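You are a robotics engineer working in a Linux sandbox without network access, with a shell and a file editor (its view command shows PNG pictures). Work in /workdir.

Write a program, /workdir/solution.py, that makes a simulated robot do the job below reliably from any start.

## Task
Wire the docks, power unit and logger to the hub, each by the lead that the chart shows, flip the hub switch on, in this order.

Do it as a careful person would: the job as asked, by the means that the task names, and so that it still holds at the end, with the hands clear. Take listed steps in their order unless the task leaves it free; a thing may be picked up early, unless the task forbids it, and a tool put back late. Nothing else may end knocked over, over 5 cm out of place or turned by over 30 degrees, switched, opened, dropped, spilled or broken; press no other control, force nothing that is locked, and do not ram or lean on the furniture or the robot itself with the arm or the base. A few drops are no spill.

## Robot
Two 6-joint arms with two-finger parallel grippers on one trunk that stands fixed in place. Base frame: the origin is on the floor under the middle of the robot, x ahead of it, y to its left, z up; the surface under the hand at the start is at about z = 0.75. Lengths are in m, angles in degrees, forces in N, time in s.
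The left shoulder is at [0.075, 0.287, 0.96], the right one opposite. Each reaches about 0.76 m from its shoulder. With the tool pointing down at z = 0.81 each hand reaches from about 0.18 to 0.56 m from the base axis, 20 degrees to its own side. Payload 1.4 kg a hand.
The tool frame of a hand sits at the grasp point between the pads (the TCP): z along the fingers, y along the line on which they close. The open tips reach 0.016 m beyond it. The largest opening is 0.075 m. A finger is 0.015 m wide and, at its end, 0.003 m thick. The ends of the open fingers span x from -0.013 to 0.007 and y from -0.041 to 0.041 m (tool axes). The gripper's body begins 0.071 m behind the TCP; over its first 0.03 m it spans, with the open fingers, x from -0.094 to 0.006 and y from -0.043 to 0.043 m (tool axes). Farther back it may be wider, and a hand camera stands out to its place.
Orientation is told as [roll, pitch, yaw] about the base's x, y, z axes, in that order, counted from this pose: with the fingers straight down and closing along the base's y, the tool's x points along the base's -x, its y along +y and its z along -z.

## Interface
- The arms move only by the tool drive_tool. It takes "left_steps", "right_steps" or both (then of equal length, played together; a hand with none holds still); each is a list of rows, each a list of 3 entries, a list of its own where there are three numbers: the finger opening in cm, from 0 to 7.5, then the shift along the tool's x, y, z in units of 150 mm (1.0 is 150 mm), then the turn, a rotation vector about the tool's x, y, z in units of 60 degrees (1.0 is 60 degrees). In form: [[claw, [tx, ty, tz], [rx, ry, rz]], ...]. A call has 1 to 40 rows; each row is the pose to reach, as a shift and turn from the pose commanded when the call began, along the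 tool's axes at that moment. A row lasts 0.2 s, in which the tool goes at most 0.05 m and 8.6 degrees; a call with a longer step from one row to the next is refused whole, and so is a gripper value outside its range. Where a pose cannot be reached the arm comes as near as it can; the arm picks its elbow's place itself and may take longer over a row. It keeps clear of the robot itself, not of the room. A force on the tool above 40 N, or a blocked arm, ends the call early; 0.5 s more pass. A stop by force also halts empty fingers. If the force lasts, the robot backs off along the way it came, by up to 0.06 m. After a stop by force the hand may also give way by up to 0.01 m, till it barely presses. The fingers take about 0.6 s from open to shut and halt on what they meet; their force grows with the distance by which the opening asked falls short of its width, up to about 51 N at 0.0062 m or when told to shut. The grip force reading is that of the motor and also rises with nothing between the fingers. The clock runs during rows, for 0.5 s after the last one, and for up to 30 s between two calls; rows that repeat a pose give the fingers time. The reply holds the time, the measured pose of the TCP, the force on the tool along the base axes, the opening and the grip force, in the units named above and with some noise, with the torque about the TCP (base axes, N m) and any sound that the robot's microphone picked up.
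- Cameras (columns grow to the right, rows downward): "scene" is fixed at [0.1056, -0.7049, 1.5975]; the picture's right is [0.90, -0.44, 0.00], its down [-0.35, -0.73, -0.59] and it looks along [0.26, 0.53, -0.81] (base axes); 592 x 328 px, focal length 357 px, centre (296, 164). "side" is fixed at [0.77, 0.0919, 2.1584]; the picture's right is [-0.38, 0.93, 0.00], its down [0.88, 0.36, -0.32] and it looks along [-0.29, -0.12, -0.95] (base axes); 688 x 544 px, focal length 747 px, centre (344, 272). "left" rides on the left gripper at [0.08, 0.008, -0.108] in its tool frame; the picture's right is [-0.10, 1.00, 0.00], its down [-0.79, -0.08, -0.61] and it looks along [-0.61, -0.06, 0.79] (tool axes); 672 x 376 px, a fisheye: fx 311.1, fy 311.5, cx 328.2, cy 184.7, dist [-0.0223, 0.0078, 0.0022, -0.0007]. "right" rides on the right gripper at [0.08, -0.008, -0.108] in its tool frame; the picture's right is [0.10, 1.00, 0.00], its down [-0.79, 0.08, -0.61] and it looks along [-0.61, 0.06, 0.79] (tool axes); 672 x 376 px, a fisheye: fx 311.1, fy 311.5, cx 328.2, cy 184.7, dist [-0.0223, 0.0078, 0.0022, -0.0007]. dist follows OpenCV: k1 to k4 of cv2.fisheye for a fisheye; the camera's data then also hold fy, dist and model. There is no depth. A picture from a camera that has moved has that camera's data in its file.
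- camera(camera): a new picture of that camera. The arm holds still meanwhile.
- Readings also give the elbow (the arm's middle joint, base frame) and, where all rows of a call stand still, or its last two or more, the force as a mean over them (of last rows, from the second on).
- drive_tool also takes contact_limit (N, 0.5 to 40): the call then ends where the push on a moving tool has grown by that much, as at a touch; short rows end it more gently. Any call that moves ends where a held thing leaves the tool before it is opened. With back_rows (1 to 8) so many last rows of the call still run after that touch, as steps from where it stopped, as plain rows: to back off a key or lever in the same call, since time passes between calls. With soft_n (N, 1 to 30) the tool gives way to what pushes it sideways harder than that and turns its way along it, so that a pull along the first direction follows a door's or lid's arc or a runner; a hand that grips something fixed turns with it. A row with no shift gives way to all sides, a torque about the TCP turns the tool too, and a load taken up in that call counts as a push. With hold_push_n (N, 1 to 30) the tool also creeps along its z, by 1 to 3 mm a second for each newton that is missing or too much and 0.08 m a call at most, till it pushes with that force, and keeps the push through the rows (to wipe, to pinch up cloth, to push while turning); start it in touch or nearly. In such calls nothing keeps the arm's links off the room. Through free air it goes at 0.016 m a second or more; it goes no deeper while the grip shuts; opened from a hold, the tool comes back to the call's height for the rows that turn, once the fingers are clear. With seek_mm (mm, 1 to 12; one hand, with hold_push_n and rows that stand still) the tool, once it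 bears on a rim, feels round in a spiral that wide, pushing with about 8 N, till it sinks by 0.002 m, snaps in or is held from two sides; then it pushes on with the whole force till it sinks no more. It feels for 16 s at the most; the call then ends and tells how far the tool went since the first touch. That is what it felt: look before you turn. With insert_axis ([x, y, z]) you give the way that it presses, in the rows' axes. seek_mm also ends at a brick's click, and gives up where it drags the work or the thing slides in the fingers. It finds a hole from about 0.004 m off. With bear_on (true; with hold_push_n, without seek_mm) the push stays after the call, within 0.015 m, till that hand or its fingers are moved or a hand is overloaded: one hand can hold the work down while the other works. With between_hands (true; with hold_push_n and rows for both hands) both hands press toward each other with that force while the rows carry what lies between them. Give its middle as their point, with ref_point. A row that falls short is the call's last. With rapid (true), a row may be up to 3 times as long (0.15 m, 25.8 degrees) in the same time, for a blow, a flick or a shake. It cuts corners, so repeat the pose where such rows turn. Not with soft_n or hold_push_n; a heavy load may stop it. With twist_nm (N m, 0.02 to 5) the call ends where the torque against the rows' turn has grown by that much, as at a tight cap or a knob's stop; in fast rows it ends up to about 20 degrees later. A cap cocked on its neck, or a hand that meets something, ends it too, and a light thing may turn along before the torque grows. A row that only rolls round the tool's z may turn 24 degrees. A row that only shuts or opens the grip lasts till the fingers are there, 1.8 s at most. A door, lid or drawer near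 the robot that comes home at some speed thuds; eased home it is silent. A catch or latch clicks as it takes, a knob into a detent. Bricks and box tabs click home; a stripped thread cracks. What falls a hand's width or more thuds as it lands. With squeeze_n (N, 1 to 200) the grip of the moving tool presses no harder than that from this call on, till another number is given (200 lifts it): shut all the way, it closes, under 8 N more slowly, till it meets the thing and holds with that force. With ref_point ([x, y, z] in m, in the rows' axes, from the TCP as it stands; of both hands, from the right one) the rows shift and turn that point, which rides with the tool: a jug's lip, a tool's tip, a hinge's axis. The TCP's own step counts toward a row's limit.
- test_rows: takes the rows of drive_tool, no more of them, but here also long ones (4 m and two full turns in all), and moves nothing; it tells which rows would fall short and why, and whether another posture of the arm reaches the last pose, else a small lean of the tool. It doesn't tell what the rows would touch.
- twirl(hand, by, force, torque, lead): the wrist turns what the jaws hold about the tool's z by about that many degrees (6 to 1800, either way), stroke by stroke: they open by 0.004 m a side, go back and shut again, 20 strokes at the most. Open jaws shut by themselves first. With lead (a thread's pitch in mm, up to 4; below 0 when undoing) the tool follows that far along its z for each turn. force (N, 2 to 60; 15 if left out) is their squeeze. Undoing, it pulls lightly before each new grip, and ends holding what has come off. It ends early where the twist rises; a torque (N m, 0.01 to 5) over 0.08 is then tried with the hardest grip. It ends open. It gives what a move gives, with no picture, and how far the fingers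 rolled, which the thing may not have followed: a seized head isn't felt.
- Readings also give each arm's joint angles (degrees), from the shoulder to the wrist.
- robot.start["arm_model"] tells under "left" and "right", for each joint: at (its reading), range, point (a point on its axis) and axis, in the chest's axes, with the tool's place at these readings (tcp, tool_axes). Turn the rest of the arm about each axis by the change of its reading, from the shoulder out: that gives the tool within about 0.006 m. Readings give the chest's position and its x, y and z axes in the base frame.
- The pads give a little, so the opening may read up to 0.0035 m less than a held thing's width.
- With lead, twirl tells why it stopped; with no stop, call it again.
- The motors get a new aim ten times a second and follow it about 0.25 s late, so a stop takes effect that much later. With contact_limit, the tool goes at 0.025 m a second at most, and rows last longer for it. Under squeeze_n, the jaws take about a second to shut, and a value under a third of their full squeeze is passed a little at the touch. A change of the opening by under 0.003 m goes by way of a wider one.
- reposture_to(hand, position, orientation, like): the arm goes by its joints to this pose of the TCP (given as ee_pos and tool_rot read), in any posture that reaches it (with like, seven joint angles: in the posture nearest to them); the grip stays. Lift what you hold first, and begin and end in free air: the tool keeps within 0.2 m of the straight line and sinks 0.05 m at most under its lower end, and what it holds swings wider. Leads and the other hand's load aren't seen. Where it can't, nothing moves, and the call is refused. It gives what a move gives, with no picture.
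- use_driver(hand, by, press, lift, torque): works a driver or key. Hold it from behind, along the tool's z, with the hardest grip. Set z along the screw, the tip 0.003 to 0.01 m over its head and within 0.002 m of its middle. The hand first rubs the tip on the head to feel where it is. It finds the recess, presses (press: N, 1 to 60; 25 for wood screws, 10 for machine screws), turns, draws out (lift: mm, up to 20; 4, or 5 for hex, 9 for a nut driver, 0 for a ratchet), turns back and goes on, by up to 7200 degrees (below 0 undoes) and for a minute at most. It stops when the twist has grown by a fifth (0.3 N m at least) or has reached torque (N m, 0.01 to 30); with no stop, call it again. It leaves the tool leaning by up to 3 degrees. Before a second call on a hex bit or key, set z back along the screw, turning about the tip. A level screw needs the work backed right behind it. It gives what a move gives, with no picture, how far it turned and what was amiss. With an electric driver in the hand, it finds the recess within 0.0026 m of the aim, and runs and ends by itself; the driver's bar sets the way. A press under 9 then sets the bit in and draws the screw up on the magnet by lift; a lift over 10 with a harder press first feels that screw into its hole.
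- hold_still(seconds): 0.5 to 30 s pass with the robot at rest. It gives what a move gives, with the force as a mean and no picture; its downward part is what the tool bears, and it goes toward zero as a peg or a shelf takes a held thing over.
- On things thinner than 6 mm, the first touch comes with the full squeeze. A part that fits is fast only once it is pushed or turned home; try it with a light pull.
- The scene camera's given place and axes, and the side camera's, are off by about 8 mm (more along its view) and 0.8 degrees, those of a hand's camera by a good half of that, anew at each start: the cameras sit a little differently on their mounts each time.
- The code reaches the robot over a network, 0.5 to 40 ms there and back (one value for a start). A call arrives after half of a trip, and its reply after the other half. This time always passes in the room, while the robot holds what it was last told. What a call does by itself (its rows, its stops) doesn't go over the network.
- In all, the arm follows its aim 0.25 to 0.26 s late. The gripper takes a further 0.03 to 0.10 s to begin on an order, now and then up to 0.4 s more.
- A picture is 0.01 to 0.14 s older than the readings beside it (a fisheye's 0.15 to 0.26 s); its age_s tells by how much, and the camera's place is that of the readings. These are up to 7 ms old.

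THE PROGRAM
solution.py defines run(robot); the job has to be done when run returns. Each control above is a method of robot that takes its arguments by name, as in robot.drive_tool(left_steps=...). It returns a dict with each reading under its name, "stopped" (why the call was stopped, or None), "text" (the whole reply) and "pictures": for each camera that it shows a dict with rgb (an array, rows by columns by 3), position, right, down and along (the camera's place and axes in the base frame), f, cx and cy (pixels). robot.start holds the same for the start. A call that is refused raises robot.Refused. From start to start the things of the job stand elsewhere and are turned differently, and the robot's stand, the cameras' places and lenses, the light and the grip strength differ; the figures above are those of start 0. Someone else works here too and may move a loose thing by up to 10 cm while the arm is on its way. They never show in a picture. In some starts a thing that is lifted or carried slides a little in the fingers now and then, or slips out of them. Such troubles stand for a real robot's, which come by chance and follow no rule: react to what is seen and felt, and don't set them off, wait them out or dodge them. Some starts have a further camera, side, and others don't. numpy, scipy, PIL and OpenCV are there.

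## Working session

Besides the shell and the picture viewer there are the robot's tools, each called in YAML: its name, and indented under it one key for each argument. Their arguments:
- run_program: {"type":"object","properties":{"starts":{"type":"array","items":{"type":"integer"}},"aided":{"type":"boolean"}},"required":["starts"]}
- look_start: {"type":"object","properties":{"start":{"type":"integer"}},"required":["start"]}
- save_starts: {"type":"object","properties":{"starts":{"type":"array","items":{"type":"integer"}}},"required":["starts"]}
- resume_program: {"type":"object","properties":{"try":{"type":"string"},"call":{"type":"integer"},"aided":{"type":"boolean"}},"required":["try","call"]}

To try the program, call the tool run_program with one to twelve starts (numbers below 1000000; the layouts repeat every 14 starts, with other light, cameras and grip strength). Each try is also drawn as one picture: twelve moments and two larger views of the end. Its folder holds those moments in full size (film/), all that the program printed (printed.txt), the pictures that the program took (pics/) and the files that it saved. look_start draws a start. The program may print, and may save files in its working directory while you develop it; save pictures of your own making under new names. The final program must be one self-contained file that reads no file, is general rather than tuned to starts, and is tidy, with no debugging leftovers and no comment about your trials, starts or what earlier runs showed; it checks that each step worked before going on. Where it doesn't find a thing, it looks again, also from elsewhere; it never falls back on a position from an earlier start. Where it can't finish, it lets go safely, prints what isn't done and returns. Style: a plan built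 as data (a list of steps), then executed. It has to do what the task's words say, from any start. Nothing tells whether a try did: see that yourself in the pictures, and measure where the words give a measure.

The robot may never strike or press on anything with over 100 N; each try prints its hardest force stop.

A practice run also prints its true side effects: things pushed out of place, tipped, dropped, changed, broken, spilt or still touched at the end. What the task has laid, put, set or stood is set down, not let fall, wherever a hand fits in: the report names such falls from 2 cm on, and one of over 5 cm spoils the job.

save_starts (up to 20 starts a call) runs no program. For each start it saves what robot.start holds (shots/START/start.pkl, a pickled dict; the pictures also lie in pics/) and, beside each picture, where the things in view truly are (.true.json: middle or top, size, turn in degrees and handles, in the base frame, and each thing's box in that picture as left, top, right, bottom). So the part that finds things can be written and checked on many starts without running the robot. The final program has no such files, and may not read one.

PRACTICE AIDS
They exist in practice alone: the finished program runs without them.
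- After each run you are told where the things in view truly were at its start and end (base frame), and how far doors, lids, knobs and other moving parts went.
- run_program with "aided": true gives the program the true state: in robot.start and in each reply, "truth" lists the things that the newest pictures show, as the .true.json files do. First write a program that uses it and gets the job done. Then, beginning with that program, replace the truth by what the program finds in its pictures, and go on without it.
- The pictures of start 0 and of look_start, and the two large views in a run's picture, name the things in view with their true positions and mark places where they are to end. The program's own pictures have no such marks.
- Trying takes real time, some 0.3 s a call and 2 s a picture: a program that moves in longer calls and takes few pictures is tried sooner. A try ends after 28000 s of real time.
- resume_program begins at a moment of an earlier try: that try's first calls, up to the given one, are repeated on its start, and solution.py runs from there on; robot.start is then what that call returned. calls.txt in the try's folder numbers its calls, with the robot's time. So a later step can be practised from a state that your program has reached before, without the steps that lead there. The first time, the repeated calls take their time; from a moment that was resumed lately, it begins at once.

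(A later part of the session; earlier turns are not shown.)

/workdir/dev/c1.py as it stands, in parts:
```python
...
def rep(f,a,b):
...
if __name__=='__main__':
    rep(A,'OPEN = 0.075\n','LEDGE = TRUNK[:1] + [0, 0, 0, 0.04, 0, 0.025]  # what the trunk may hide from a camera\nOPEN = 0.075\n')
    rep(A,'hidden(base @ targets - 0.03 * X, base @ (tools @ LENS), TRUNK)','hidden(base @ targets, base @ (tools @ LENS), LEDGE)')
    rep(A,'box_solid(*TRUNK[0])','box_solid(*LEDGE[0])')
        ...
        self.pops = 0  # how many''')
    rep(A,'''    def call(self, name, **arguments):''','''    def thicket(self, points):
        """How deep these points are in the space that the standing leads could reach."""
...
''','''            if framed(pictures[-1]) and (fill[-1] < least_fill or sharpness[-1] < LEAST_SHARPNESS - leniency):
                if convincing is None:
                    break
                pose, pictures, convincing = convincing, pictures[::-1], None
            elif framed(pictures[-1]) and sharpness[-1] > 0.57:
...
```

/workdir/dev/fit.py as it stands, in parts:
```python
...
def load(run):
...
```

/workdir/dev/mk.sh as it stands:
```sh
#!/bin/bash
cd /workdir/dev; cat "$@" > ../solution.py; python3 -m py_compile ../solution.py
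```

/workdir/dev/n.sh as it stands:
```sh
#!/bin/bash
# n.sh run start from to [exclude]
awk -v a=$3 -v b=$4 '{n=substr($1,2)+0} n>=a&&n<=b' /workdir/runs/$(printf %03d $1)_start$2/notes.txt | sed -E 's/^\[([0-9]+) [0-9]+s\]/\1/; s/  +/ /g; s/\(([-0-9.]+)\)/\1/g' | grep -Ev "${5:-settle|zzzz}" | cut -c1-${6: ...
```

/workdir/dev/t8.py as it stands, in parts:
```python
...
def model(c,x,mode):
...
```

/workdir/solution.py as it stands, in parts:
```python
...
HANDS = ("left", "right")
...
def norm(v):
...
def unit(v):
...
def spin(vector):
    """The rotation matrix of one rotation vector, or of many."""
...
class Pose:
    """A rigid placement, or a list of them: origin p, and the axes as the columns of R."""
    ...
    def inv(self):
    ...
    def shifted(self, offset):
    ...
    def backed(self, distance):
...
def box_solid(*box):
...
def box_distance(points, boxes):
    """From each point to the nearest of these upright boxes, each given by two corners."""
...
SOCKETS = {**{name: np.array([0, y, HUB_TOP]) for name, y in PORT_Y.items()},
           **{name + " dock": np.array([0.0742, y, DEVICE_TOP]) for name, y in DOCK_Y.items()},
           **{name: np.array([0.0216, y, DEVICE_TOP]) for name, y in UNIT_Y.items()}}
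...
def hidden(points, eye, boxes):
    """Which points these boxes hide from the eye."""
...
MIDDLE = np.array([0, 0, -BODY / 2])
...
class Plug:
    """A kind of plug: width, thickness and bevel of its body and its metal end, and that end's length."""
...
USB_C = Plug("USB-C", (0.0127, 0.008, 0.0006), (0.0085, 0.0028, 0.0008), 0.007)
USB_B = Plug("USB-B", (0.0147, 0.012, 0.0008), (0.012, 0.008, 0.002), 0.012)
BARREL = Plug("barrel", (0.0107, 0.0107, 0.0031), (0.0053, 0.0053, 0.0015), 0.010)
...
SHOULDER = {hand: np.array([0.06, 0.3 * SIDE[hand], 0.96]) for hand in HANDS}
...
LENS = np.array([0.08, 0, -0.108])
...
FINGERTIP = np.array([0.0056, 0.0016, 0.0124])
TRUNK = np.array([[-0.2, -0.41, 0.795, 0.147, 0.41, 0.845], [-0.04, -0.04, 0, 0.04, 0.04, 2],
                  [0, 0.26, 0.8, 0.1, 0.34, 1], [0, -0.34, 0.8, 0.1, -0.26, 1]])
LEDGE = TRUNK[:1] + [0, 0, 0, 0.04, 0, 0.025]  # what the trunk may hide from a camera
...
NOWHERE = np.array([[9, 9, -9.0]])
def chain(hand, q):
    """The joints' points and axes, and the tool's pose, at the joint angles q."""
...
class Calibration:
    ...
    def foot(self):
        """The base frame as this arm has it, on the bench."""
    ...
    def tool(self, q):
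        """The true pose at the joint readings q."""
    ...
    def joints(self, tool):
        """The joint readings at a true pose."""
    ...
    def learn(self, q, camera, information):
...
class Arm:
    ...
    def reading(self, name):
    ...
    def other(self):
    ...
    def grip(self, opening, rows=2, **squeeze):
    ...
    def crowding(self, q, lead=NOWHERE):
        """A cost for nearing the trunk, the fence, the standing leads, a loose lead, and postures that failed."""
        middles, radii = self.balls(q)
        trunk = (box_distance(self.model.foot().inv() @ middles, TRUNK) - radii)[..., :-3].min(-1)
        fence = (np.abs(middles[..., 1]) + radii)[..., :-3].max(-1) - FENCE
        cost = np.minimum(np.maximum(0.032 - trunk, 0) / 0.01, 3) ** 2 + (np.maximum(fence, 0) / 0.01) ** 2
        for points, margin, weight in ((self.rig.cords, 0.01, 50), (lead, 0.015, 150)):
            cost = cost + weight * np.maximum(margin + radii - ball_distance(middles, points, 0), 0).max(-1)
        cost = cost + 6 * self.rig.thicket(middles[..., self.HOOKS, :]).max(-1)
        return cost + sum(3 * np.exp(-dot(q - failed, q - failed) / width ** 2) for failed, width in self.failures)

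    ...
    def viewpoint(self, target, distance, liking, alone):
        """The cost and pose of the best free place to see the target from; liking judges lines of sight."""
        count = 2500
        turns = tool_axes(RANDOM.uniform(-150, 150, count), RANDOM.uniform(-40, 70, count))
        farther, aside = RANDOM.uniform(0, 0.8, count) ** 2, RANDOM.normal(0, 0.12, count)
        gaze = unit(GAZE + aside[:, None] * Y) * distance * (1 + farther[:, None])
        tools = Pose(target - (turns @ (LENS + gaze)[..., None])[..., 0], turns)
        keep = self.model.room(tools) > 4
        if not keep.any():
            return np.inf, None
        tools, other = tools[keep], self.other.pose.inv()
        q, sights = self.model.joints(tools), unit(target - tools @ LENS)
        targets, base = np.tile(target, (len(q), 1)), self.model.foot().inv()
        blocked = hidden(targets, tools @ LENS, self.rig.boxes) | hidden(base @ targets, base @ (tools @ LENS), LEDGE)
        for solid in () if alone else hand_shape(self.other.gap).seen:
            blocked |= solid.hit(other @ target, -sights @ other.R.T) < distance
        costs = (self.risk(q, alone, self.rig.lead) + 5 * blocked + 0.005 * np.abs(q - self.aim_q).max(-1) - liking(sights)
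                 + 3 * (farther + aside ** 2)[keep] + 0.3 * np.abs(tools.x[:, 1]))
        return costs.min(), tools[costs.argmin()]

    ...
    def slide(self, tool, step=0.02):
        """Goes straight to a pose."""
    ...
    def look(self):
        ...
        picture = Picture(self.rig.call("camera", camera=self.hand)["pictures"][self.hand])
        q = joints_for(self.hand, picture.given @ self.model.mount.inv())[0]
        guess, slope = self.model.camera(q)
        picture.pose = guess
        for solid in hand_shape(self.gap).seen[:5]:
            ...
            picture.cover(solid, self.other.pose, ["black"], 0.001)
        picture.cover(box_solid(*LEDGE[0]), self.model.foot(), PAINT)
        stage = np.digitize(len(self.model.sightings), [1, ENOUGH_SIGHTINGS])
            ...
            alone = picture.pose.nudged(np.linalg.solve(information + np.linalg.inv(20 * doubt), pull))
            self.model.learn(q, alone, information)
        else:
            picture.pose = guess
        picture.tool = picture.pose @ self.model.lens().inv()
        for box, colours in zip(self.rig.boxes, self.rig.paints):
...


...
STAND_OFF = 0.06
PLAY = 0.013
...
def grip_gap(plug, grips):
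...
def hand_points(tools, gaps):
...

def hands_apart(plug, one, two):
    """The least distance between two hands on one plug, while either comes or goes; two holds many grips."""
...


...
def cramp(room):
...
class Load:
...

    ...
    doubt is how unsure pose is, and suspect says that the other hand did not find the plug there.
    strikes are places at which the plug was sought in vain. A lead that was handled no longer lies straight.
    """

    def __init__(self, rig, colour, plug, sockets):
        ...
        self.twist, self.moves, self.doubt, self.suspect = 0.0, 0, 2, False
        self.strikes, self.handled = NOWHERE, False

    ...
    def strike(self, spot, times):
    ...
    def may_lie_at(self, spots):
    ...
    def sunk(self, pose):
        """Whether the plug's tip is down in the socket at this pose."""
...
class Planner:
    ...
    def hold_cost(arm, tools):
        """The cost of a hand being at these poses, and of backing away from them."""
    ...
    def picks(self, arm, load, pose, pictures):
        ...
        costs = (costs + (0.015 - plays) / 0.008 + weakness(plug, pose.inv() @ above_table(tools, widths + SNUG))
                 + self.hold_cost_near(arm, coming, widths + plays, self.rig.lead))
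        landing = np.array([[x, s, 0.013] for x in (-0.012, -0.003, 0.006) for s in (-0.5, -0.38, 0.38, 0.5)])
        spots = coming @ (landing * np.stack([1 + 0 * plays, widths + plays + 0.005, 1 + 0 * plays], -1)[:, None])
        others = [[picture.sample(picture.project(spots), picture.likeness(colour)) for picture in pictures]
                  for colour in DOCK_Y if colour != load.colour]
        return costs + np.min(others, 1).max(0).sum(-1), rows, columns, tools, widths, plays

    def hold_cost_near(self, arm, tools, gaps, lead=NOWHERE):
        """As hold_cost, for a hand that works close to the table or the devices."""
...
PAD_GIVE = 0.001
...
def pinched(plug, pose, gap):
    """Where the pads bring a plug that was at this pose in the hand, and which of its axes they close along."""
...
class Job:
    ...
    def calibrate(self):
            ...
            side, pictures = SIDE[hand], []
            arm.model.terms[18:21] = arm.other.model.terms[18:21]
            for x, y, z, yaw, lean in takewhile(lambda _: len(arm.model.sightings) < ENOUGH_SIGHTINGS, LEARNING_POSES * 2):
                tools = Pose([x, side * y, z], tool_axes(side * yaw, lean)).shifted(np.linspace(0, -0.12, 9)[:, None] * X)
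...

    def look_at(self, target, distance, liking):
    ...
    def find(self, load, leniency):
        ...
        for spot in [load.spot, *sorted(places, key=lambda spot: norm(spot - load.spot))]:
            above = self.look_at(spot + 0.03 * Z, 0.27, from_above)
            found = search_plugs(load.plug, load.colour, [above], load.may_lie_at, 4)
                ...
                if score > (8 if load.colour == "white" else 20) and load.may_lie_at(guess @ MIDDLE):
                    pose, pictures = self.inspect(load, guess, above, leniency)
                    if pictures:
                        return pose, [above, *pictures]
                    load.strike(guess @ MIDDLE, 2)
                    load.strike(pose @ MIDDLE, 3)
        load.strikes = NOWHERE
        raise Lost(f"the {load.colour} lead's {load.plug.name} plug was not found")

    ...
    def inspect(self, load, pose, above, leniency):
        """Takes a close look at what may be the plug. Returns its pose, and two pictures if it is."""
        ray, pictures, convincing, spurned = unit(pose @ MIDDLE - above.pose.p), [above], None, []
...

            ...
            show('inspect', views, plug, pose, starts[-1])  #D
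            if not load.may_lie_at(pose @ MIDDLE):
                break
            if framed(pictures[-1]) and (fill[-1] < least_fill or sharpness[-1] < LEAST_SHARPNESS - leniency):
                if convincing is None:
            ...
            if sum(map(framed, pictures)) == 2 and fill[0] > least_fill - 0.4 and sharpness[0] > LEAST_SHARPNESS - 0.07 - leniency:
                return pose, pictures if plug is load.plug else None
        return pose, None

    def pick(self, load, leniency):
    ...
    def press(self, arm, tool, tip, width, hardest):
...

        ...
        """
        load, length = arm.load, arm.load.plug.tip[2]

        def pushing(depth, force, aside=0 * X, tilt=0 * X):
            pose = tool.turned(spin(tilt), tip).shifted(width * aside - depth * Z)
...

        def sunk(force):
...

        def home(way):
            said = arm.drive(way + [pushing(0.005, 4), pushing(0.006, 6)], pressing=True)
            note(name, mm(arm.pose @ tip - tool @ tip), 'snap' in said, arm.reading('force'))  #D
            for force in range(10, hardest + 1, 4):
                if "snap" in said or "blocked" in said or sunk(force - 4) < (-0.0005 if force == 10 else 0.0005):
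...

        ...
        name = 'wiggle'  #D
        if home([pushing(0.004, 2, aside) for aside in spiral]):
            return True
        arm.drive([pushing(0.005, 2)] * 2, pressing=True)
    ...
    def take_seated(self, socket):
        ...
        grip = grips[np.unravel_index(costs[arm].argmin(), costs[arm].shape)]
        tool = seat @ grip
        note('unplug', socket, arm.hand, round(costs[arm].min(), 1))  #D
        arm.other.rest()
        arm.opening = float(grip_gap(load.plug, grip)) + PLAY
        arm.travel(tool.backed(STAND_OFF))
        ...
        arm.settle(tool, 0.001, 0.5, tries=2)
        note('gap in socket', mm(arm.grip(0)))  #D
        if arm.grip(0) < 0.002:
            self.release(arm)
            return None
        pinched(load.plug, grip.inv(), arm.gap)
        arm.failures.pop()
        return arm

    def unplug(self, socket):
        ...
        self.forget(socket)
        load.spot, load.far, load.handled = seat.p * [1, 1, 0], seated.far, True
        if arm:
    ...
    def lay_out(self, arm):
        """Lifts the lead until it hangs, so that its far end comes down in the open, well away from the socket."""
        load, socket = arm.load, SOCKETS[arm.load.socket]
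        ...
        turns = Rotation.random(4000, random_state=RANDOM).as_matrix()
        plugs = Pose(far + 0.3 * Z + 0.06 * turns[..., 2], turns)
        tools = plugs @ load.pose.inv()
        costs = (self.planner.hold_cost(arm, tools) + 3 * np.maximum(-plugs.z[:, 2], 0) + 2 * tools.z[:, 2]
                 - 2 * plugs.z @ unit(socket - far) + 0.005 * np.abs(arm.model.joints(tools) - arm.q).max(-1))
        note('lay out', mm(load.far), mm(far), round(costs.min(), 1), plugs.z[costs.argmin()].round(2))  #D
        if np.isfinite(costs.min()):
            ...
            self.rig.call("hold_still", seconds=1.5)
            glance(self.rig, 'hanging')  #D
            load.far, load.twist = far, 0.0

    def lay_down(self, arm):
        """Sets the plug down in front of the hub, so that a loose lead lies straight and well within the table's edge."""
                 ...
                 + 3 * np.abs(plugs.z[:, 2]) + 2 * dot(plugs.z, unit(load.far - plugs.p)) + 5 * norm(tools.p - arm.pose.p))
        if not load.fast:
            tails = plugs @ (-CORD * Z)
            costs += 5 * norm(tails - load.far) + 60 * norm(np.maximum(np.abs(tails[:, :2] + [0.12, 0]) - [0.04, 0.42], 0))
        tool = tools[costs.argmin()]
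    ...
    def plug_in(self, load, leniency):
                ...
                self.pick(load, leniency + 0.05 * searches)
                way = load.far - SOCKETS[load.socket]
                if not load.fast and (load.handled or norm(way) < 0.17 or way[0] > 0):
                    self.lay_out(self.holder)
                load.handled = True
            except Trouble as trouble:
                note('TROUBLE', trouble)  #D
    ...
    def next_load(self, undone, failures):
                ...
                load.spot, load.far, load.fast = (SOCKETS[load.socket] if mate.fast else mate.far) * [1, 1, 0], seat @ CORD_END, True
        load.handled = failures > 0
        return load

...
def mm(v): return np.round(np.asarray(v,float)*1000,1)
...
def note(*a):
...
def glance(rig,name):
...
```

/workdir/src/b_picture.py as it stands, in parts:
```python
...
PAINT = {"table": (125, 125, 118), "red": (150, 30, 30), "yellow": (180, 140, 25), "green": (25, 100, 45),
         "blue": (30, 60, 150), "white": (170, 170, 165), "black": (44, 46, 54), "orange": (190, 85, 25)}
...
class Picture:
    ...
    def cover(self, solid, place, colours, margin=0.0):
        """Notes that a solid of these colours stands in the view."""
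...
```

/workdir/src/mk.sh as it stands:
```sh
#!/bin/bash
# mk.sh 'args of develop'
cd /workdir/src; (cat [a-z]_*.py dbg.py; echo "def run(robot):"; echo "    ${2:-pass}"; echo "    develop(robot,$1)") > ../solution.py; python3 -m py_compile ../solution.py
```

```bash
cd /workdir/dev; cat > c9.py <<'EOF'
from c1 import *
# trunk
rep(A,'TRUNK = np.array([[-0.2, -0.41, 0.795, 0.147, 0.41, 0.845],','TRUNK = np.array([[-0.2, -0.41, 0.77, 0.16, 0.41, 0.85],')
rep(A,'LEDGE = TRUNK[:1] + [0, 0, 0, 0.04, 0, 0.025]  # what the trunk may hide from a camera\n','')
rep(A,'box_distance(self.model.foot().inv() @ middles, TRUNK)','box_distance(self.rig.base().inv() @ middles, TRUNK)')
rep(A,'np.maximum(0.032 - trunk, 0)','np.maximum(0.024 - trunk, 0)')
rep(A,'np.tile(target, (len(q), 1)), self.model.foot().inv()','np.tile(target, (len(q), 1)), self.rig.base().inv()')
rep(A,'''hidden(base @ targets, base @ (tools @ LENS), LEDGE)''','''hidden(base @ targets - 0.015 * X, base @ (tools @ LENS), TRUNK[:1])''')
rep(A,'picture.cover(box_solid(*LEDGE[0]), self.model.foot(), PAINT)','picture.cover(box_solid(*TRUNK[0]), self.rig.base(), PAINT, 0.005)')
rep(A,'''    def thicket(self, points):''','''    def base(self):
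        """The robot's base frame on the bench, by where the two arms have their shoulders."""
        left, right = (self.arms[hand].model.foot() @ SHOULDER[hand] for hand in HANDS)
        turn = spin(np.arctan2(right[0] - left[0], left[1] - right[1]) * Z)
        return Pose((left + right) / 2 - turn @ (SHOULDER["left"] * [1, 0, 1]), turn)

    def thicket(self, points):''')
rep(A,'''            self.model.learn(q, alone, information)
''','''            self.model.learn(q, alone, information)
            if not self.other.model.sightings:
                self.other.model.terms[18:21] = self.model.terms[18:21]
''')
rep(G,'''            arm.model.terms[18:21] = arm.other.model.terms[18:21]
''','')
rep(F,'''def hands_apart(plug, one, two):''','''def off_trunk(arm, tools, gaps):
    """A cost for a hand close to the trunk, where it truly is or where the robot reads it to be."""
    places = arm.rig.base().inv() @ tools, chain(arm.hand, arm.model.joints(tools))[2]
    room = np.min([box_distance(hand_points(place, gaps), TRUNK[:1]).min(-1) for place in places], 0)
    return np.where(room > 0.005, (np.maximum(0.014 - room, 0) / 0.003) ** 2, np.inf)


def hands_apart(plug, one, two):''')
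rep(F,'''                 + self.hold_cost_near(arm, coming, widths + plays, self.rig.lead))
''','''                 + self.hold_cost_near(arm, coming, widths + plays, self.rig.lead))
        fine = np.isfinite(costs)
        for back in (0, STAND_OFF) if fine.any() else ():
            costs[fine] += off_trunk(arm, coming[fine].backed(back), (widths + plays)[fine])
''')
# lay out always
rep(F,'''    strikes are places at which the plug was sought in vain. A lead that was handled no longer lies straight.''','''    strikes are places at which the plug was sought in vain.''')
rep(F,'self.strikes, self.handled = NOWHERE, False','self.strikes = NOWHERE')
rep(G,'''                way = load.far - SOCKETS[load.socket]
                if not load.fast and (load.handled or norm(way) < 0.17 or way[0] > 0):
                    self.lay_out(self.holder)
                load.handled = True
''','''                if not load.fast:
                    self.lay_out(self.holder)
''')
rep(G,'''        load.handled = failures > 0
''','')
rep(G,'load.spot, load.far, load.handled = seat.p * [1, 1, 0], seated.far, True','load.spot, load.far = seat.p * [1, 1, 0], seated.far')
rep(G,'''"""Lifts the lead until it hangs, so that its far end comes down in the open, well away from the socket."""''','''"""Lifts the lead until it hangs, free of any that lay on it, and lets its far end down in the open, away from the socket."""''')
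rep(G,'plugs = Pose(far + 0.3 * Z + 0.06','plugs = Pose(far + 0.33 * Z + 0.06')
rep(G,'''        costs = (self.planner.hold_cost(arm, tools) + 3 * np.maximum(-plugs.z[:, 2], 0) + 2 * tools.z[:, 2]
                 - 2 * plugs.z @ unit(socket - far) + 0.005 * np.abs(arm.model.joints(tools) - arm.q).max(-1))
''','''        lowered = tools.shifted(-0.06 * Z)
        costs = (self.planner.hold_cost(arm, tools) + cramp(arm.model.room(lowered)) + 3 * np.maximum(-plugs.z[:, 2], 0)
                 + 2 * tools.z[:, 2] - 2 * plugs.z @ unit(socket - far) + 0.005 * np.abs(arm.model.joints(tools) - arm.q).max(-1))
''')
rep(G,'''            glance(self.rig, 'hanging')  #D
            load.far, load.twist = far, 0.0
''','''            glance(self.rig, 'hanging')  #D
            load.far, load.twist = far, 0.0
            arm.slide(lowered[costs.argmin()])
''')
# strikes
rep(G,'''                    load.strike(guess @ MIDDLE, 2)
                    load.strike(pose @ MIDDLE, 3)
''','''                    load.strike(guess @ MIDDLE, 1 + ruled_out)
                    load.strike(pose @ MIDDLE, 1 + 2 * ruled_out)
''')
rep(G,'pose, pictures = self.inspect(load, guess, above, leniency)','pose, pictures, ruled_out = self.inspect(load, guess, above, leniency)')
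rep(G,'''Returns its pose, and two pictures if it is."""''','''Returns its pose, two pictures if it is, and whether it surely is not."""''')
rep(G,'''            if not load.may_lie_at(pose @ MIDDLE):
                break
''','''            if not load.may_lie_at(pose @ MIDDLE):
                return pose, None, True
''')
rep(G,'''                if convincing is None:
                    break
''','''                if convincing is None:
                    return pose, None, True
''')
rep(G,'''                return pose, pictures if plug is load.plug else None
        return pose, None
''','''                return (pose, pictures, False) if plug is load.plug else (pose, None, True)
        return pose, None, False
''')
rep(G,'self.look_at(spot + 0.03 * Z, 0.27, from_above)','self.look_at(spot + 0.03 * Z, 0.285, from_above)')
# wiggle
rep(G,'''        load, length = arm.load, arm.load.plug.tip[2]

        def pushing''','''        load, length, depths = arm.load, arm.load.plug.tip[2], []

        def pushing''')
rep(G,'''            note(name, mm(arm.pose @ tip - tool @ tip), 'snap' in said, arm.reading('force'))  #D
''','''            depths.append(np.clip(sunk(0), 0, 0.004))
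            note(name, mm(arm.pose @ tip - tool @ tip), 'snap' in said, arm.reading('force'))  #D
''')
rep(G,'''        if home([pushing(0.004, 2, aside) for aside in spiral]):
''','''        tool = tool.shifted(0.8 * min(depths[0] - 0.0025, 0) * unit(tool.z * [1, 1, 0]))  # an early touch: the tip is farther out
        if home([pushing(depths[0], 3, aside) for aside in spiral]):
''')
rep('d_plug','USB_B = Plug("USB-B", (0.0147, 0.012, 0.0008)','USB_B = Plug("USB-B", (0.015, 0.0123, 0.0008)')
# take_seated
rep(G,'''        note('gap in socket', mm(arm.grip(0)))  #D
        if arm.grip(0) < 0.002:
''','''        gap = arm.grip(0, rows=4)
        note('gap in socket', mm(gap), arm.reading('grasp_force'))  #D
        if gap + PAD_GIVE < width - 0.001 or arm.reading("grasp_force") < 20:
''')
rep(G,'''        tool = seat @ grip
        note('unplug',''','''        tool, width = seat @ grip, float(grip_gap(load.plug, grip))
        note('unplug',''')
rep(G,'arm.opening = float(grip_gap(load.plug, grip)) + PLAY','arm.opening = width + PLAY')
rep(G,'pinched(load.plug, grip.inv(), arm.gap)\n        arm.failures.pop()\n        return arm','pinched(load.plug, grip.inv(), gap)\n        arm.failures.pop()\n        return arm')
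EOF
python3 c9.py; cd ..; src/mk.sh ''; cd dev; python3 names.py ../solution.py; grep -n "def cover" -A16 ../src/b_picture.py; grep -n "^HANDS\|^WORK_AREA" ../src/*.py; grep -h "taken\|] gap" ../runs/033_start2[2-7]/notes.txt | awk '{print $4}' | sort -n | uniq -c | tr '\n' ';'
```

```text
unused ['DEVICE_TOP', 'run']
unused methods ['calibrate', 'switch_on', 'wire']
unused attrs ['mouth']
unknown attrs []
72:    def cover(self, solid, place, colours, margin=0.0):
73-        """Notes that a solid of these colours stands in the view."""
74-        camera = place.inv() @ self.pose
75-        pixels = self.project(solid.points, camera)
76-        low = np.clip(pixels.min(0) / 2 - 12, 0, 9999).astype(int)
77-        high = np.clip(pixels.max(0) / 2 + 12, 0, 9999).astype(int)
78-        window = np.s_[low[1]:high[1], low[0]:high[0]]
79-        depth = solid.hit(camera.p, self.rays[window] @ camera.R.T.astype(np.float32), margin)
80-        self.depth[window] = np.minimum(self.depth[window], depth)
81-        for colour in colours:
82-            self.behind[colour][window] |= depth < 9
83-
84-    def colour_likeness(self, colour):
85-        """For each pixel, from 0 to 1: how much it looks like a lead of this colour."""
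86-        tones = hues(self.log)
87-        rays = self.rays @ self.pose.R.T
88-        spot = self.pose.p + rays * self.pose.p[2] / np.maximum(-rays[..., 2:], 1e-3)
../src/a_geom.py:13:HANDS = ("left", "right")
../src/c_bench.py:5:WORK_AREA = np.array([0.46, -0.07, 0.75])  # in the base frame: the search for the bench begins here
      9 in;      1 5.0;      1 6.5;      1 6.7;     10 6.8;      9 6.9;     14 7.0;      1 7.1;      1 7.4;      3 7.7;      7 7.8;      1 8.0;      2 8.1;      1 8.2;      2 8.3;      1 9.7;      4 9.8;     13 9.9;      2 10.0;      2 10.1;      1 10.6;      1 10.8;      4 10.9;      5 11.0;      3 11.1;      1 11.3;      2 11.4;      1 11.7;     11 11.8;      3 12.0;      1 12.1;      3 12.2;      1 13.3;      1 13.7;      4 13.8;      4 14.0;      3 14.1;      1 14.2;      1 14.3;      1 14.6;      3 14.7;      8 14.8;      5 14.9;      5 15.0;      1 15.2;      1 15.3;      1 15.6;      1 15.7;      2 15.8;
```

run_program:
  starts: [35,36,37,39,40,29]

```text
start 35: the program ran to its end; ended at 1421 s after 1315 calls; force stops 0; side effects: none; picture: runs/037_start35/film.png
truly, at the start (base frame, m): red lead middle [0.452, 0.1, 0.752]; red plug middle [0.41, -0.059, 0.754], turned 166.0 degrees; red plug middle [0.491, 0.259, 0.754], turned -14.0 degrees; yellow lead middle [0.46, -0.307, 0.753]; yellow plug middle [0.45, -0.142, 0.754], turned 9.0 degrees; yellow plug middle [0.503, -0.466, 0.754], turned -171.0 degrees; green lead middle [0.313, 0.02, 0.752]; green plug middle [0.289, -0.143, 0.754], turned 171.0 degrees; green plug middle [0.338, 0.182, 0.754], turned -9.0 degrees; blue lead middle [0.348, -0.313, 0.752]; blue plug middle [0.361, -0.149, 0.754], turned -5.0 degrees; blue plug middle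 [0.334, -0.477, 0.754], turned 175.0 degrees; black lead middle [0.437, 0.107, 0.754]; black plug middle [0.474, -0.054, 0.755], turned -169.0 degrees; black plug middle [0.407, 0.269, 0.755], turned 9.0 degrees; white lead middle [0.463, -0.415, 0.753]
truly, at the end (base frame, m): red lead middle [0.614, -0.053, 0.831]; red plug middle [0.538, -0.088, 0.791], turned 1.0 degrees; red plug middle [0.612, 0.011, 0.792], turned 1.0 degrees; yellow lead middle [0.57, -0.089, 0.84]; yellow plug middle [0.538, -0.123, 0.793], turned -1.0 degrees; yellow plug middle [0.613, -0.089, 0.793], turned 178.0 degrees; green lead middle [0.584, -0.124, 0.834]; green plug middle [0.537, -0.156, 0.791], turned 180.0 degrees; green plug middle [0.613, -0.189, 0.792], turned 178.0 degrees; blue lead middle [0.613, -0.211, 0.821]; blue plug middle [0.538, -0.19, 0.791], turned 180.0 degrees; blue plug middle [0.614, -0.29, 0.793], turned -178.0 degrees; black lead middle [0.555, 0.038, 0.865]; black plug middle [0.537, -0.054, 0.791], turned 105.0 degrees; black plug middle [0.559, 0.136, 0.791], turned 120.0 degrees; white lead middle [0.576, -0.312, 0.807]
seated 12 calls 1315 time 1970 cpu 192 MB 421

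start 36: the program ran to its end; ended at 2186 s after 1929 calls; force stops 0; side effects: none; picture: runs/037_start36/film.png
truly, at the start (base frame, m): red lead middle [0.29, 0.063, 0.752]; red plug middle [0.308, -0.1, 0.754], turned -173.0 degrees; red plug middle [0.271, 0.226, 0.754], turned 6.0 degrees; yellow lead middle [0.236, -0.393, 0.752]; yellow plug middle [0.272, -0.232, 0.754], turned -12.0 degrees; yellow plug middle [0.202, -0.553, 0.754], turned 168.0 degrees; green lead middle [0.333, 0.218, 0.752]; green plug middle [0.387, 0.063, 0.754], turned -161.0 degrees; green plug middle [0.281, 0.373, 0.754], turned 19.0 degrees; blue lead middle [0.209, -0.232, 0.753]; blue plug middle [0.177, -0.071, 0.754], turned 11.0 degrees; blue plug middle [0.241, -0.393, 0.755], turned -168.0 degrees; black lead middle [0.261, 0.131, 0.753]; black plug middle [0.282, -0.033, 0.755], turned -175.0 degrees; black plug middle [0.234, 0.294, 0.755], turned 10.0 degrees; white lead middle [0.325, -0.333, 0.753]
truly, at the end (base frame, m): red lead middle [0.403, 0.033, 0.803]; red plug middle [0.388, -0.038, 0.791], turned 180.0 degrees; red plug middle [0.465, 0.06, 0.793], turned 0.0 degrees; yellow lead middle [0.446, -0.017, 0.833]; yellow plug middle [0.389, -0.073, 0.791], turned 0.0 degrees; yellow plug middle [0.463, -0.04, 0.792], turned -178.0 degrees; green lead middle [0.426, -0.078, 0.839]; green plug middle [0.387, -0.107, 0.791], turned 180.0 degrees; green plug middle [0.463, -0.14, 0.792], turned 2.0 degrees; blue lead middle [0.42, -0.184, 0.876]; blue plug middle [0.388, -0.141, 0.791], turned -1.0 degrees; blue plug middle [0.463, -0.24, 0.793], turned -178.0 degrees; black lead middle [0.424, 0.084, 0.854]; black plug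 middle [0.388, -0.005, 0.791], turned 149.0 degrees; black plug middle [0.41, 0.185, 0.791], turned -61.0 degrees; white lead middle [0.413, -0.271, 0.865]
seated 12 calls 1929 time 2821 cpu 344 MB 496

start 37: the program ran to its end; ended at 1569 s after 1412 calls; force stops 0; side effects: none; picture: runs/037_start37/film.png
truly, at the start (base frame, m): red lead middle [0.255, 0.072, 0.753]; red plug middle [0.276, -0.092, 0.754], turned -173.0 degrees; red plug middle [0.227, 0.233, 0.755], turned 11.0 degrees; yellow lead middle [0.319, -0.381, 0.754]; yellow plug middle [0.336, -0.218, 0.755], turned -4.0 degrees; yellow plug middle [0.302, -0.544, 0.754], turned 175.0 degrees; green lead middle [0.24, 0.164, 0.752]; green plug middle [0.194, 0.006, 0.754], turned 164.0 degrees; green plug middle [0.287, 0.321, 0.754], turned -16.0 degrees; blue lead middle [0.341, -0.355, 0.754]; blue plug middle [0.288, -0.2, 0.754], turned 16.0 degrees; blue plug middle [0.393, -0.51, 0.754], turned -163.0 degrees; black lead middle [0.387, 0.1, 0.753]; black plug middle [0.348, -0.061, 0.755], turned 166.0 degrees; black plug middle [0.427, 0.26, 0.755], turned -14.0 degrees; white lead middle [0.361, -0.307, 0.753]
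truly, at the end (base frame, m): red lead middle [0.471, 0.005, 0.832]; red plug middle [0.439, -0.039, 0.791], turned -180.0 degrees; red plug middle [0.513, 0.06, 0.792], turned 180.0 degrees; yellow lead middle [0.49, -0.008, 0.831]; yellow plug middle [0.437, -0.073, 0.791], turned 0.0 degrees; yellow plug middle [0.513, -0.04, 0.792], turned 2.0 degrees; green lead middle [0.486, -0.079, 0.812]; green plug middle [0.438, -0.107, 0.791], turned -179.0 degrees; green plug middle [0.513, -0.14, 0.792], turned -3.0 degrees; blue lead middle [0.506, -0.182, 0.821]; blue plug middle [0.438, -0.141, 0.791], turned -1.0 degrees; blue plug middle [0.513, -0.239, 0.792], turned -2.0 degrees; black lead middle [0.451, 0.087, 0.866]; black plug middle [0.438, -0.005, 0.791], turned 150.0 degrees; black plug middle [0.46, 0.185, 0.791], turned -89.0 degrees; white lead middle [0.453, -0.276, 0.865]
seated 12 calls 1412 time 2156 cpu 232 MB 425

start 39: the program ran to its end; ended at 1429 s after 1294 calls; force stops 0; side effects: none; picture: runs/037_start39/film.png
truly, at the start (base frame, m): red lead middle [0.405, 0.182, 0.752]; red plug middle [0.354, 0.025, 0.754], turned 163.0 degrees; red plug middle [0.455, 0.338, 0.754], turned -18.0 degrees; yellow lead middle [0.39, -0.206, 0.752]; yellow plug middle [0.397, -0.041, 0.754], turned -2.0 degrees; yellow plug middle [0.386, -0.37, 0.754], turned -179.0 degrees; green lead middle [0.265, 0.194, 0.752]; green plug middle [0.248, 0.03, 0.754], turned 174.0 degrees; green plug middle [0.284, 0.357, 0.754], turned -6.0 degrees; blue lead middle [0.35, -0.243, 0.752]; blue plug middle [0.358, -0.078, 0.754], turned -3.0 degrees; blue plug middle [0.341, -0.407, 0.754], turned 177.0 degrees; black lead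 middle [0.409, 0.21, 0.754]; black plug middle [0.42, 0.045, 0.755], turned -178.0 degrees; black plug middle [0.398, 0.374, 0.755], turned 3.0 degrees; white lead middle [0.411, -0.271, 0.753]
truly, at the end (base frame, m): red lead middle [0.535, 0.042, 0.872]; red plug middle [0.488, 0.011, 0.791], turned 2.0 degrees; red plug middle [0.563, 0.11, 0.792], turned 3.0 degrees; yellow lead middle [0.536, 0.034, 0.843]; yellow plug middle [0.488, -0.023, 0.791], turned -1.0 degrees; yellow plug middle [0.563, 0.01, 0.792], turned 0.0 degrees; green lead middle [0.513, -0.063, 0.873]; green plug middle [0.487, -0.057, 0.791], turned -179.0 degrees; green plug middle [0.563, -0.09, 0.792], turned 179.0 degrees; blue lead middle [0.561, -0.125, 0.808]; blue plug middle [0.488, -0.091, 0.791], turned 178.0 degrees; blue plug middle [0.563, -0.19, 0.792], turned -180.0 degrees; black lead middle [0.48, 0.133, 0.85]; black plug middle [0.489, 0.045, 0.791], turned -14.0 degrees; black plug middle [0.51, 0.236, 0.791], turned 31.0 degrees; white lead middle [0.524, -0.238, 0.839]
seated 12 calls 1294 time 1969 cpu 203 MB 421

start 40: the program ran to its end; ended at 1442 s after 1346 calls; force stops 0; side effects: none; picture: runs/037_start40/film.png
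truly, at the start (base frame, m): red lead middle [0.249, 0.04, 0.752]; red plug middle [0.255, -0.125, 0.754], turned -178.0 degrees; red plug middle [0.242, 0.204, 0.754], turned 2.0 degrees; yellow lead middle [0.196, -0.388, 0.752]; yellow plug middle [0.214, -0.224, 0.754], turned -6.0 degrees; yellow plug middle [0.18, -0.551, 0.754], turned 174.0 degrees; green lead middle [0.187, 0.042, 0.752]; green plug middle [0.178, -0.123, 0.754], turned 177.0 degrees; green plug middle [0.198, 0.206, 0.754], turned -3.0 degrees; blue lead middle [0.319, -0.441, 0.752]; blue plug middle [0.273, -0.283, 0.754], turned 15.0 degrees; blue plug middle [0.362, -0.599, 0.754], turned -164.0 degrees; black lead middle [0.353, 0.099, 0.753]; black plug middle [0.324, -0.064, 0.755], turned 170.0 degrees; black plug middle [0.382, 0.262, 0.755], turned -10.0 degrees; white lead middle [0.308, -0.346, 0.754]
truly, at the end (base frame, m): red lead middle [0.461, -0.057, 0.812]; red plug middle [0.389, -0.089, 0.791], turned -179.0 degrees; red plug middle [0.463, 0.011, 0.792], turned -180.0 degrees; yellow lead middle [0.436, -0.152, 0.837]; yellow plug middle [0.388, -0.123, 0.791], turned 1.0 degrees; yellow plug middle [0.463, -0.09, 0.792], turned 3.0 degrees; green lead middle [0.425, -0.181, 0.879]; green plug middle [0.388, -0.157, 0.791], turned -1.0 degrees; green plug middle [0.463, -0.19, 0.792], turned -1.0 degrees; blue lead middle [0.464, -0.226, 0.809]; blue plug middle [0.388, -0.191, 0.791], turned 178.0 degrees; blue plug middle [0.464, -0.291, 0.793], turned 179.0 degrees; black lead middle [0.398, 0.038, 0.867]; black plug middle [0.388, -0.055, 0.791], turned 165.0 degrees; black plug middle [0.41, 0.135, 0.791], turned -75.0 degrees; white lead middle [0.428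, -0.323, 0.852]
seated 12 calls 1346 time 1965 cpu 208 MB 421

start 29: the program ran to its end; ended at 1683 s after 1594 calls; force stops 0; side effects: none; picture: runs/037_start29/film.png
truly, at the start (base frame, m): red lead middle [0.334, 0.072, 0.752]; red plug middle [0.334, -0.092, 0.754], turned -180.0 degrees; red plug middle [0.333, 0.237, 0.754], turned 0.0 degrees; yellow lead middle [0.293, -0.284, 0.752]; yellow plug middle [0.281, -0.119, 0.754], turned 4.0 degrees; yellow plug middle [0.306, -0.447, 0.754], turned -176.0 degrees; green lead middle [0.295, 0.143, 0.752]; green plug middle [0.308, -0.021, 0.754], turned -176.0 degrees; green plug middle [0.283, 0.307, 0.754], turned 4.0 degrees; blue lead middle [0.383, -0.231, 0.752]; blue plug middle [0.378, -0.066, 0.754], turned 2.0 degrees; blue plug middle [0.387, -0.395, 0.754], turned -178.0 degrees; black lead middle [0.414, 0.185, 0.753]; black plug middle [0.418, 0.02, 0.755], turned -179.0 degrees; black plug middle [0.412, 0.351, 0.755], turned 1.0 degrees; white lead middle [0.443, -0.345, 0.753]
truly, at the end (base frame, m): red lead middle [0.558, -0.007, 0.816]; red plug middle [0.487, -0.039, 0.792], turned 179.0 degrees; red plug middle [0.563, 0.06, 0.792], turned 180.0 degrees; yellow lead middle [0.531, -0.042, 0.841]; yellow plug middle [0.489, -0.073, 0.792], turned 0.0 degrees; yellow plug middle [0.563, -0.04, 0.792], turned 0.0 degrees; green lead middle [0.527, -0.165, 0.806]; green plug middle [0.488, -0.107, 0.791], turned 179.0 degrees; green plug middle [0.564, -0.14, 0.793], turned -180.0 degrees; blue lead middle [0.553, -0.177, 0.86]; blue plug middle [0.488, -0.141, 0.791], turned 0.0 degrees; blue plug middle [0.562, -0.24, 0.793], turned 179.0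 degrees; black lead middle [0.496, 0.089, 0.866]; black plug middle [0.488, -0.005, 0.791], turned 165.0 degrees; black plug middle [0.509, 0.185, 0.791], turned 30.0 degrees; white lead middle [0.501, -0.272, 0.865]
seated 12 calls 1594 time 2465 cpu 216 MB 421
```

```bash
cd /workdir/dev; cp -r ../src ../bak/src_8; python3 sm.py 37 | cut -c1-220 | head -90; for s in 29 35 36 37 39 40; do grep -h "knob" ../runs/037_start$s/notes.txt | cut -c1-70 | tr '\n' ' '; echo; done
```

```text
037_start29
   yellow 2@63 siGOHp!h
   green 3@221 si[moved 238]siGOHp!h
   red 1@401 siGOHphh!w
   blue 4@583 siGOHph!h
   black POWER@785 siGOHp!h
   black power unit@878 siG[gap 904]siG[turned 950]HHph!h
   white DATA@1030 siGOHphhwh!h
   white logger@1133 siGHHphhwhhRhhphhwhhRhhphhhwhhhRhhphhhwhhhRhhhphwhhhRhh[miss 1467]HHph!h
   switch@1557 kSk
037_start35
   yellow 2@63 siiGOHphhw!h
   yellow yellow dock@155 siiisiGHHph!h
   green 3@279 sisiGOph!h
   red 1@455 siGOph!h
   blue 4@604 siGOph!h
   blue blue dock@668 siG[gap 719]HHphwh!h
   black POWER@811 siiiisiiiGOphwh!h
   black POWER@910 siG[gap 942]siGHp!h
   white DATA@1028 ssiiGOHHphhwh!h
   switch@1278 kSk
037_start36
   yellow 2@63 siiisiGOHp!h
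   yellow yellow dock@156 siG[noroom 186]NDsiGHph!h
   green 3@288 siissiiGOph!h
   red 1@494 siGOHp!h
   red red dock@577 siiiisiiiisisisiisis[lost 667] STUCK 
   red red dock*@668 UG<pop 687>Op!h
   blue 4@805 siiiisiiiisisisiisssis[lost 889]siiiiiiN[notake 913] STUCK 
   blue 4*@914 siiG[gap 951]siGOHHp!h
   blue 4@1051 si<pop 1081>G[gap 1081]siG[turned 1127]HHph!h?????????????UG
   green 3@1288 siG[gap 1312]siGHHp!h
   black POWER@1422 siGOHph!h
   black power unit@1515 sisiN[notake 1535] STUCK 
   black power unit*@1536 UG<pop 1557>Oph!h
   black power unit@1598 sisssiGHp!h
   white DATA@1697 siGOHph!h
   switch@1892 kSk
037_start37
   yellow 2@63 siGOHph!h
   green 3@223 siisiiissiississs[lost 284]ssssiisisisss[lost 340] STUCK 
   green 3*@341 siiiGOHph!h
   green 3@438 siG[gap 462]siGHHph!h
   red 1@568 siGOHph!h
   blue 4@742 siGOHph!h
   black POWER@942 siGOHph!h
   white DATA@1131 siGOHpwphwhphw!h
   switch@1379 kSk
037_start39
   yellow 2@63 siGOHph!h
   green 3@221 siGOHph!h
   green green dock@308 siiG[gap 338]siG[gap 386]Hph!h
   red 1@449 siGOp!h
   blue 4@608 siGOphw!h
   black POWER@784 siGO[noroom 828]Hp[obstr 884]p!h
   white DATA@1003 siiiiisiGOHpwpwh!h
   white logger@1134 siG[noroom 1164]HHpwh!h
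   switch@1259 kSk
037_start40
   yellow 2@63 siGOHp!h
   yellow yellow dock@143 siG[gap 168]siGHHph!h
   green 3@275 siN[notake 289]siN[notake 304] STUCK 
   green 3*@305 siiGOHph!h
   green 3@393 siiisiGHphhwhphhwh!h
   red 1@530 siGOHp!h
   blue 4@701 siGOphhwhph!h
   black POWER@892 siiiGOHp!h
   white DATA@1055 siG[gap 1084]siGOHpwh!h
   white logger@1177 siGHHphwphwh!h
   switch@1307 kSk
[1562 2439s] knob [ -13. -115.   41.] 0.75 (111, 0.74) [1590 2462s] knob [   0. -116.   41.] 0.74 (114, 0.68) 
[1287 1953s] knob [ -14. -115.   41.] 0.75 (133, 0.81) [1311 1967s] knob [   0. -115.   41.] 0.76 (121, 0.83) 
[1903 2802s] knob [ -14. -116.   41.] 0.76 (104, 0.79) [1925 2819s] knob [  -1. -116.   41.] 0.8 (131, 0.84) 
[1384 2139s] knob [ -14. -115.   41.] 0.73 (104, 0.73) [1408 2154s] knob [  -1. -114.   41.] 0.72 (107, 0.73) 
[1266 1950s] knob [ -13. -116.   41.] 0.8 (118, 0.71) [1290 1967s] knob [   0. -115.   41.] 0.76 (109, 0.73) 
[1318 1947s] knob [ -14. -115.   41.] 0.8 (125, 0.79) [1342 1963s] knob [  -1. -115.   41.] 0.78 (127, 0.78) 
```

View /workdir/runs/037_start36/film.png

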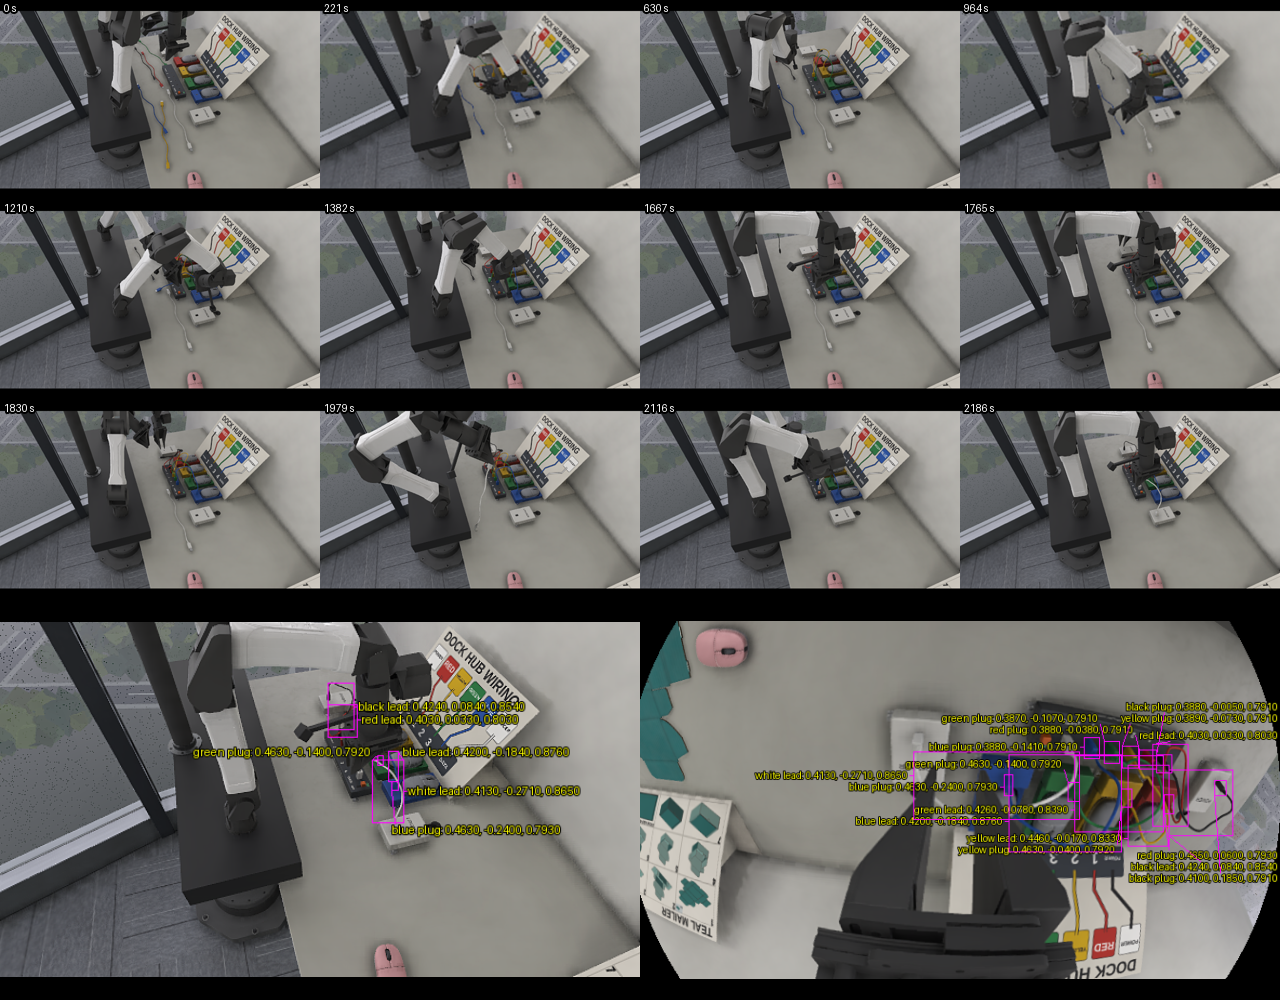

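```bash
cd /workdir; ls runs/037_start36 | head -40 | tr '\n' ' '; grep -ril "hub switch" runs/*/*.txt runs/*/*.json shots/0 start0 2>/dev/null | head; cd dev; ./n.sh 37 36 577 670 'travel|way out|settle' 230 | head -50
```

```text
calls.txt film film.png glance log.pkl notes.txt pics printed.txt show solution.py state_0_63.pkl state_10_1697.pkl state_11_1786.pkl state_12_1892.pkl state_1_156.pkl state_2_288.pkl state_3_380.pkl state_4_494.pkl state_5_577.pkl state_5_724.pkl state_6_805.pkl state_7_1051.pkl state_8_1203.pkl state_8_1422.pkl state_9_1515.pkl state_9_1598.pkl 577 ----- red USB-C red dock False
582 search red [-129.9 233.4 0. ] (97, 0.88) [(48, [-148.0, 178.0, 10.0]), (21, [-108.0, 56.0, 4.0]), (21, [-113.0, 94.0, 4.0]), (18, [45.0, -8.0, 4.0])]
585 inspect USB-C [-148.6 180. 6.6] yaw 19.6 dip 2.4 roll -0.4 [148] [[0.77, 0.58], [0.84, 0.6]] (56, 0.62)
590 inspect USB-C [-148.3 179.2 4.1] yaw 22.6 dip 0.1 roll 0.9 [103] [[0.79, 0.58], [0.84, 0.67]] (55, 0.65)
595 inspect USB-C [-148.1 180.2 4.5] yaw 22.1 dip -1.1 roll 0.7 [139] [[0.79, 0.58], [0.85, 0.6]] (62, 0.67)
600 inspect USB-C [-107.8 59.2 11.2] yaw 22.4 dip -8.3 roll 46.1 [30] [[-0.34, 0.56], [-0.17, 0.55]] (64, 0.72)
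605 search red [-160. 200. 0.] (72, 0.87) [(60, [-149.0, 177.0, 4.0]), (25, [-114.0, 110.0, 4.0]), (20, [-13.0, 5.0, 32.0]), (14, [47.0, -7.0, 4.0])]
608 inspect USB-C [-148.6 180.8 4.4] yaw 22.6 dip -0.3 roll 0.6 [127] [[0.77, 0.58], [0.84, 0.61]] (73, 0.78)
613 inspect USB-C [-148.7 180.9 4.3] yaw 21.3 dip -0.7 roll -0.1 [66] [[0.78, 0.58], [0.0, 0.0]] (49, 0.68)
618 inspect USB-C [-148.5 180.6 4.4] yaw 21.1 dip 0.5 roll 0.6 [163] [[0.77, 0.58], [0.78, 0.6]] (40, 0.54)
621 inspect USB-C [-114.2 110.9 6.8] yaw 14.6 dip 1.0 roll 47.4 [54] [[-0.19, 0.54], [0.1, 0.58]] (72, 0.69)
626 search red [ 30. 250. 0.] (7, 0.7) [(41, [-137.0, 188.0, 29.0]), (40, [-127.0, 188.0, 47.0])]
629 inspect USB-C [-148.3 180.7 4.3] yaw 20.8 dip -0.8 roll 0.3 [129] [[0.9, 0.63]] (67, 0.78)
634 search red [-160. 0. 0.] (61, 0.91) [(50, [-148.0, 167.0, 34.0]), (42, [-148.0, 154.0, 70.0]), (9, [-113.0, 93.0, 30.0]), (8, [-95.0, 29.0, 4.0])]
639 inspect USB-C [-148.1 180.5 4.6] yaw 20.4 dip -0.3 roll -1.2 [168] [[0.66, 0.65], [0.67, 0.59]] (46, 0.85)
644 search red [30. 0. 0.] (37, 0.9) [(42, [-132.0, 164.0, 46.0]), (39, [-136.0, 167.0, 33.0]), (26, [-17.0, 39.0, 105.0]), (23, [-110.0, 92.0, 13.0])]
649 inspect USB-C [-149.1 181.2 4.9] yaw 21.8 dip -2.3 roll 1.1 [134] [[0.63, 0.63], [0.81, 0.59]] (83, 0.75)
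652 inspect USB-C [-148.9 178.3 7.9] yaw 23.4 dip -9.0 roll 26.2 [159] [[0.57, 0.58], [0.83, 0.65]] (60, 0.74)
659 search red [-160. -200. 0.] (90, 0.9) [(21, [-152.0, 143.0, 34.0]), (16, [-40.0, 49.0, 4.0]), (15, [-108.0, 74.0, 4.0]), (9, [-122.0, 82.0, 30.0])]
662 inspect USB-C [-150.1 180. 9.2] yaw 16.9 dip 14.7 roll 13.2 [138] [[0.39, 0.69], [0.86, 0.63]] (72, 0.88)
667 search red [ 30. -250. 0.] (95, 0.93) [(19, [10.0, 137.0, 4.0]), (12, [-34.0, 60.0, 33.0])]
667 TROUBLE the red lead's USB-C plug was not found
668 STUCK the red plug did not get into the socket red dock
668 ----- red USB-C red dock True
668 unplug 1 left 2.5
```

```bash
cd /workdir/dev; cat gl.py | head -30; ls ../runs/037_start36/glance | tr '\n' ' '
```

```text
# gl.py run start:n ... : glances (the last one at or before n), cropped and enlarged
import sys,glob,cv2,numpy as np,os
ims=[]
for a in sys.argv[2:]:
    s,n=a.split(':')
    fs=[f for f in sorted(glob.glob(f'/workdir/runs/{int(sys.argv[1]):03d}_start{s}/glance/*.png')) if int(os.path.basename(f)[:4])<=int(n)]
    im=cv2.imread(fs[-1]); im=np.clip(255*(im/255.)**0.75,0,255).astype(np.uint8)
    im=cv2.resize(im[20:320,130:500],None,fx=1.6,fy=1.6,interpolation=cv2.INTER_CUBIC); cv2.putText(im,s+':'+os.path.basename(fs[-1])[:-4],(2,14),0,0.5,(0,255,255),1); ims.append(im)
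while len(ims)%3: ims.append(0*ims[0])
cv2.imwrite('/workdir/view/a.png',np.vstack([np.hstack(ims[k:k+3]) for k in range(0,len(ims),3)]))
0101_hanging.png 0120_meet.png 0139_hover.png 0155_done.png 0187_trouble.png 0193_hover.png 0246_meet.png 0263_hover.png 0287_done.png 0341_hanging.png 0350_hover.png 0357_hover.png 0379_done.png 0425_meet.png 0454_meet.png 0469_hover.png 0493_done.png 0522_hanging.png 0539_meet.png 0556_hover.png 0576_done.png 0668_trouble.png 0688_unplugged.png 0694_hanging.png 0705_hover.png 0723_done.png 0763_meet.png 0782_hover.png 0804_done.png 0890_trouble.png 0914_trouble.png 0952_trouble.png 0979_hanging.png 0996_meet.png 1017_meet.png 1032_hover.png 1050_done.png 1082_trouble.png 1120_hover.png 1125_hover.png 1128_trouble.png 1148_meet.png 1171_meet.png 1184_hover.png 1202_done.png 1313_trouble.png 1361_meet.png 1382_meet.png 1399_hover.png 1421_done.png 1450_hanging.png 1471_meet.png 1492_hover.png 1514_done.png 1536_trouble.png 1558_unplugged.png 1564_hanging.png 1575_hover.png 1597_done.png 1657_meet.png 1674_hover.png 1696_done.png 1721_hanging.png 1742_meet.png 1761_hover.png 1785_done.png 1825_meet.png 1850_meet.png 1865_hover.png 1891_done.png 1915_switch.png 
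```

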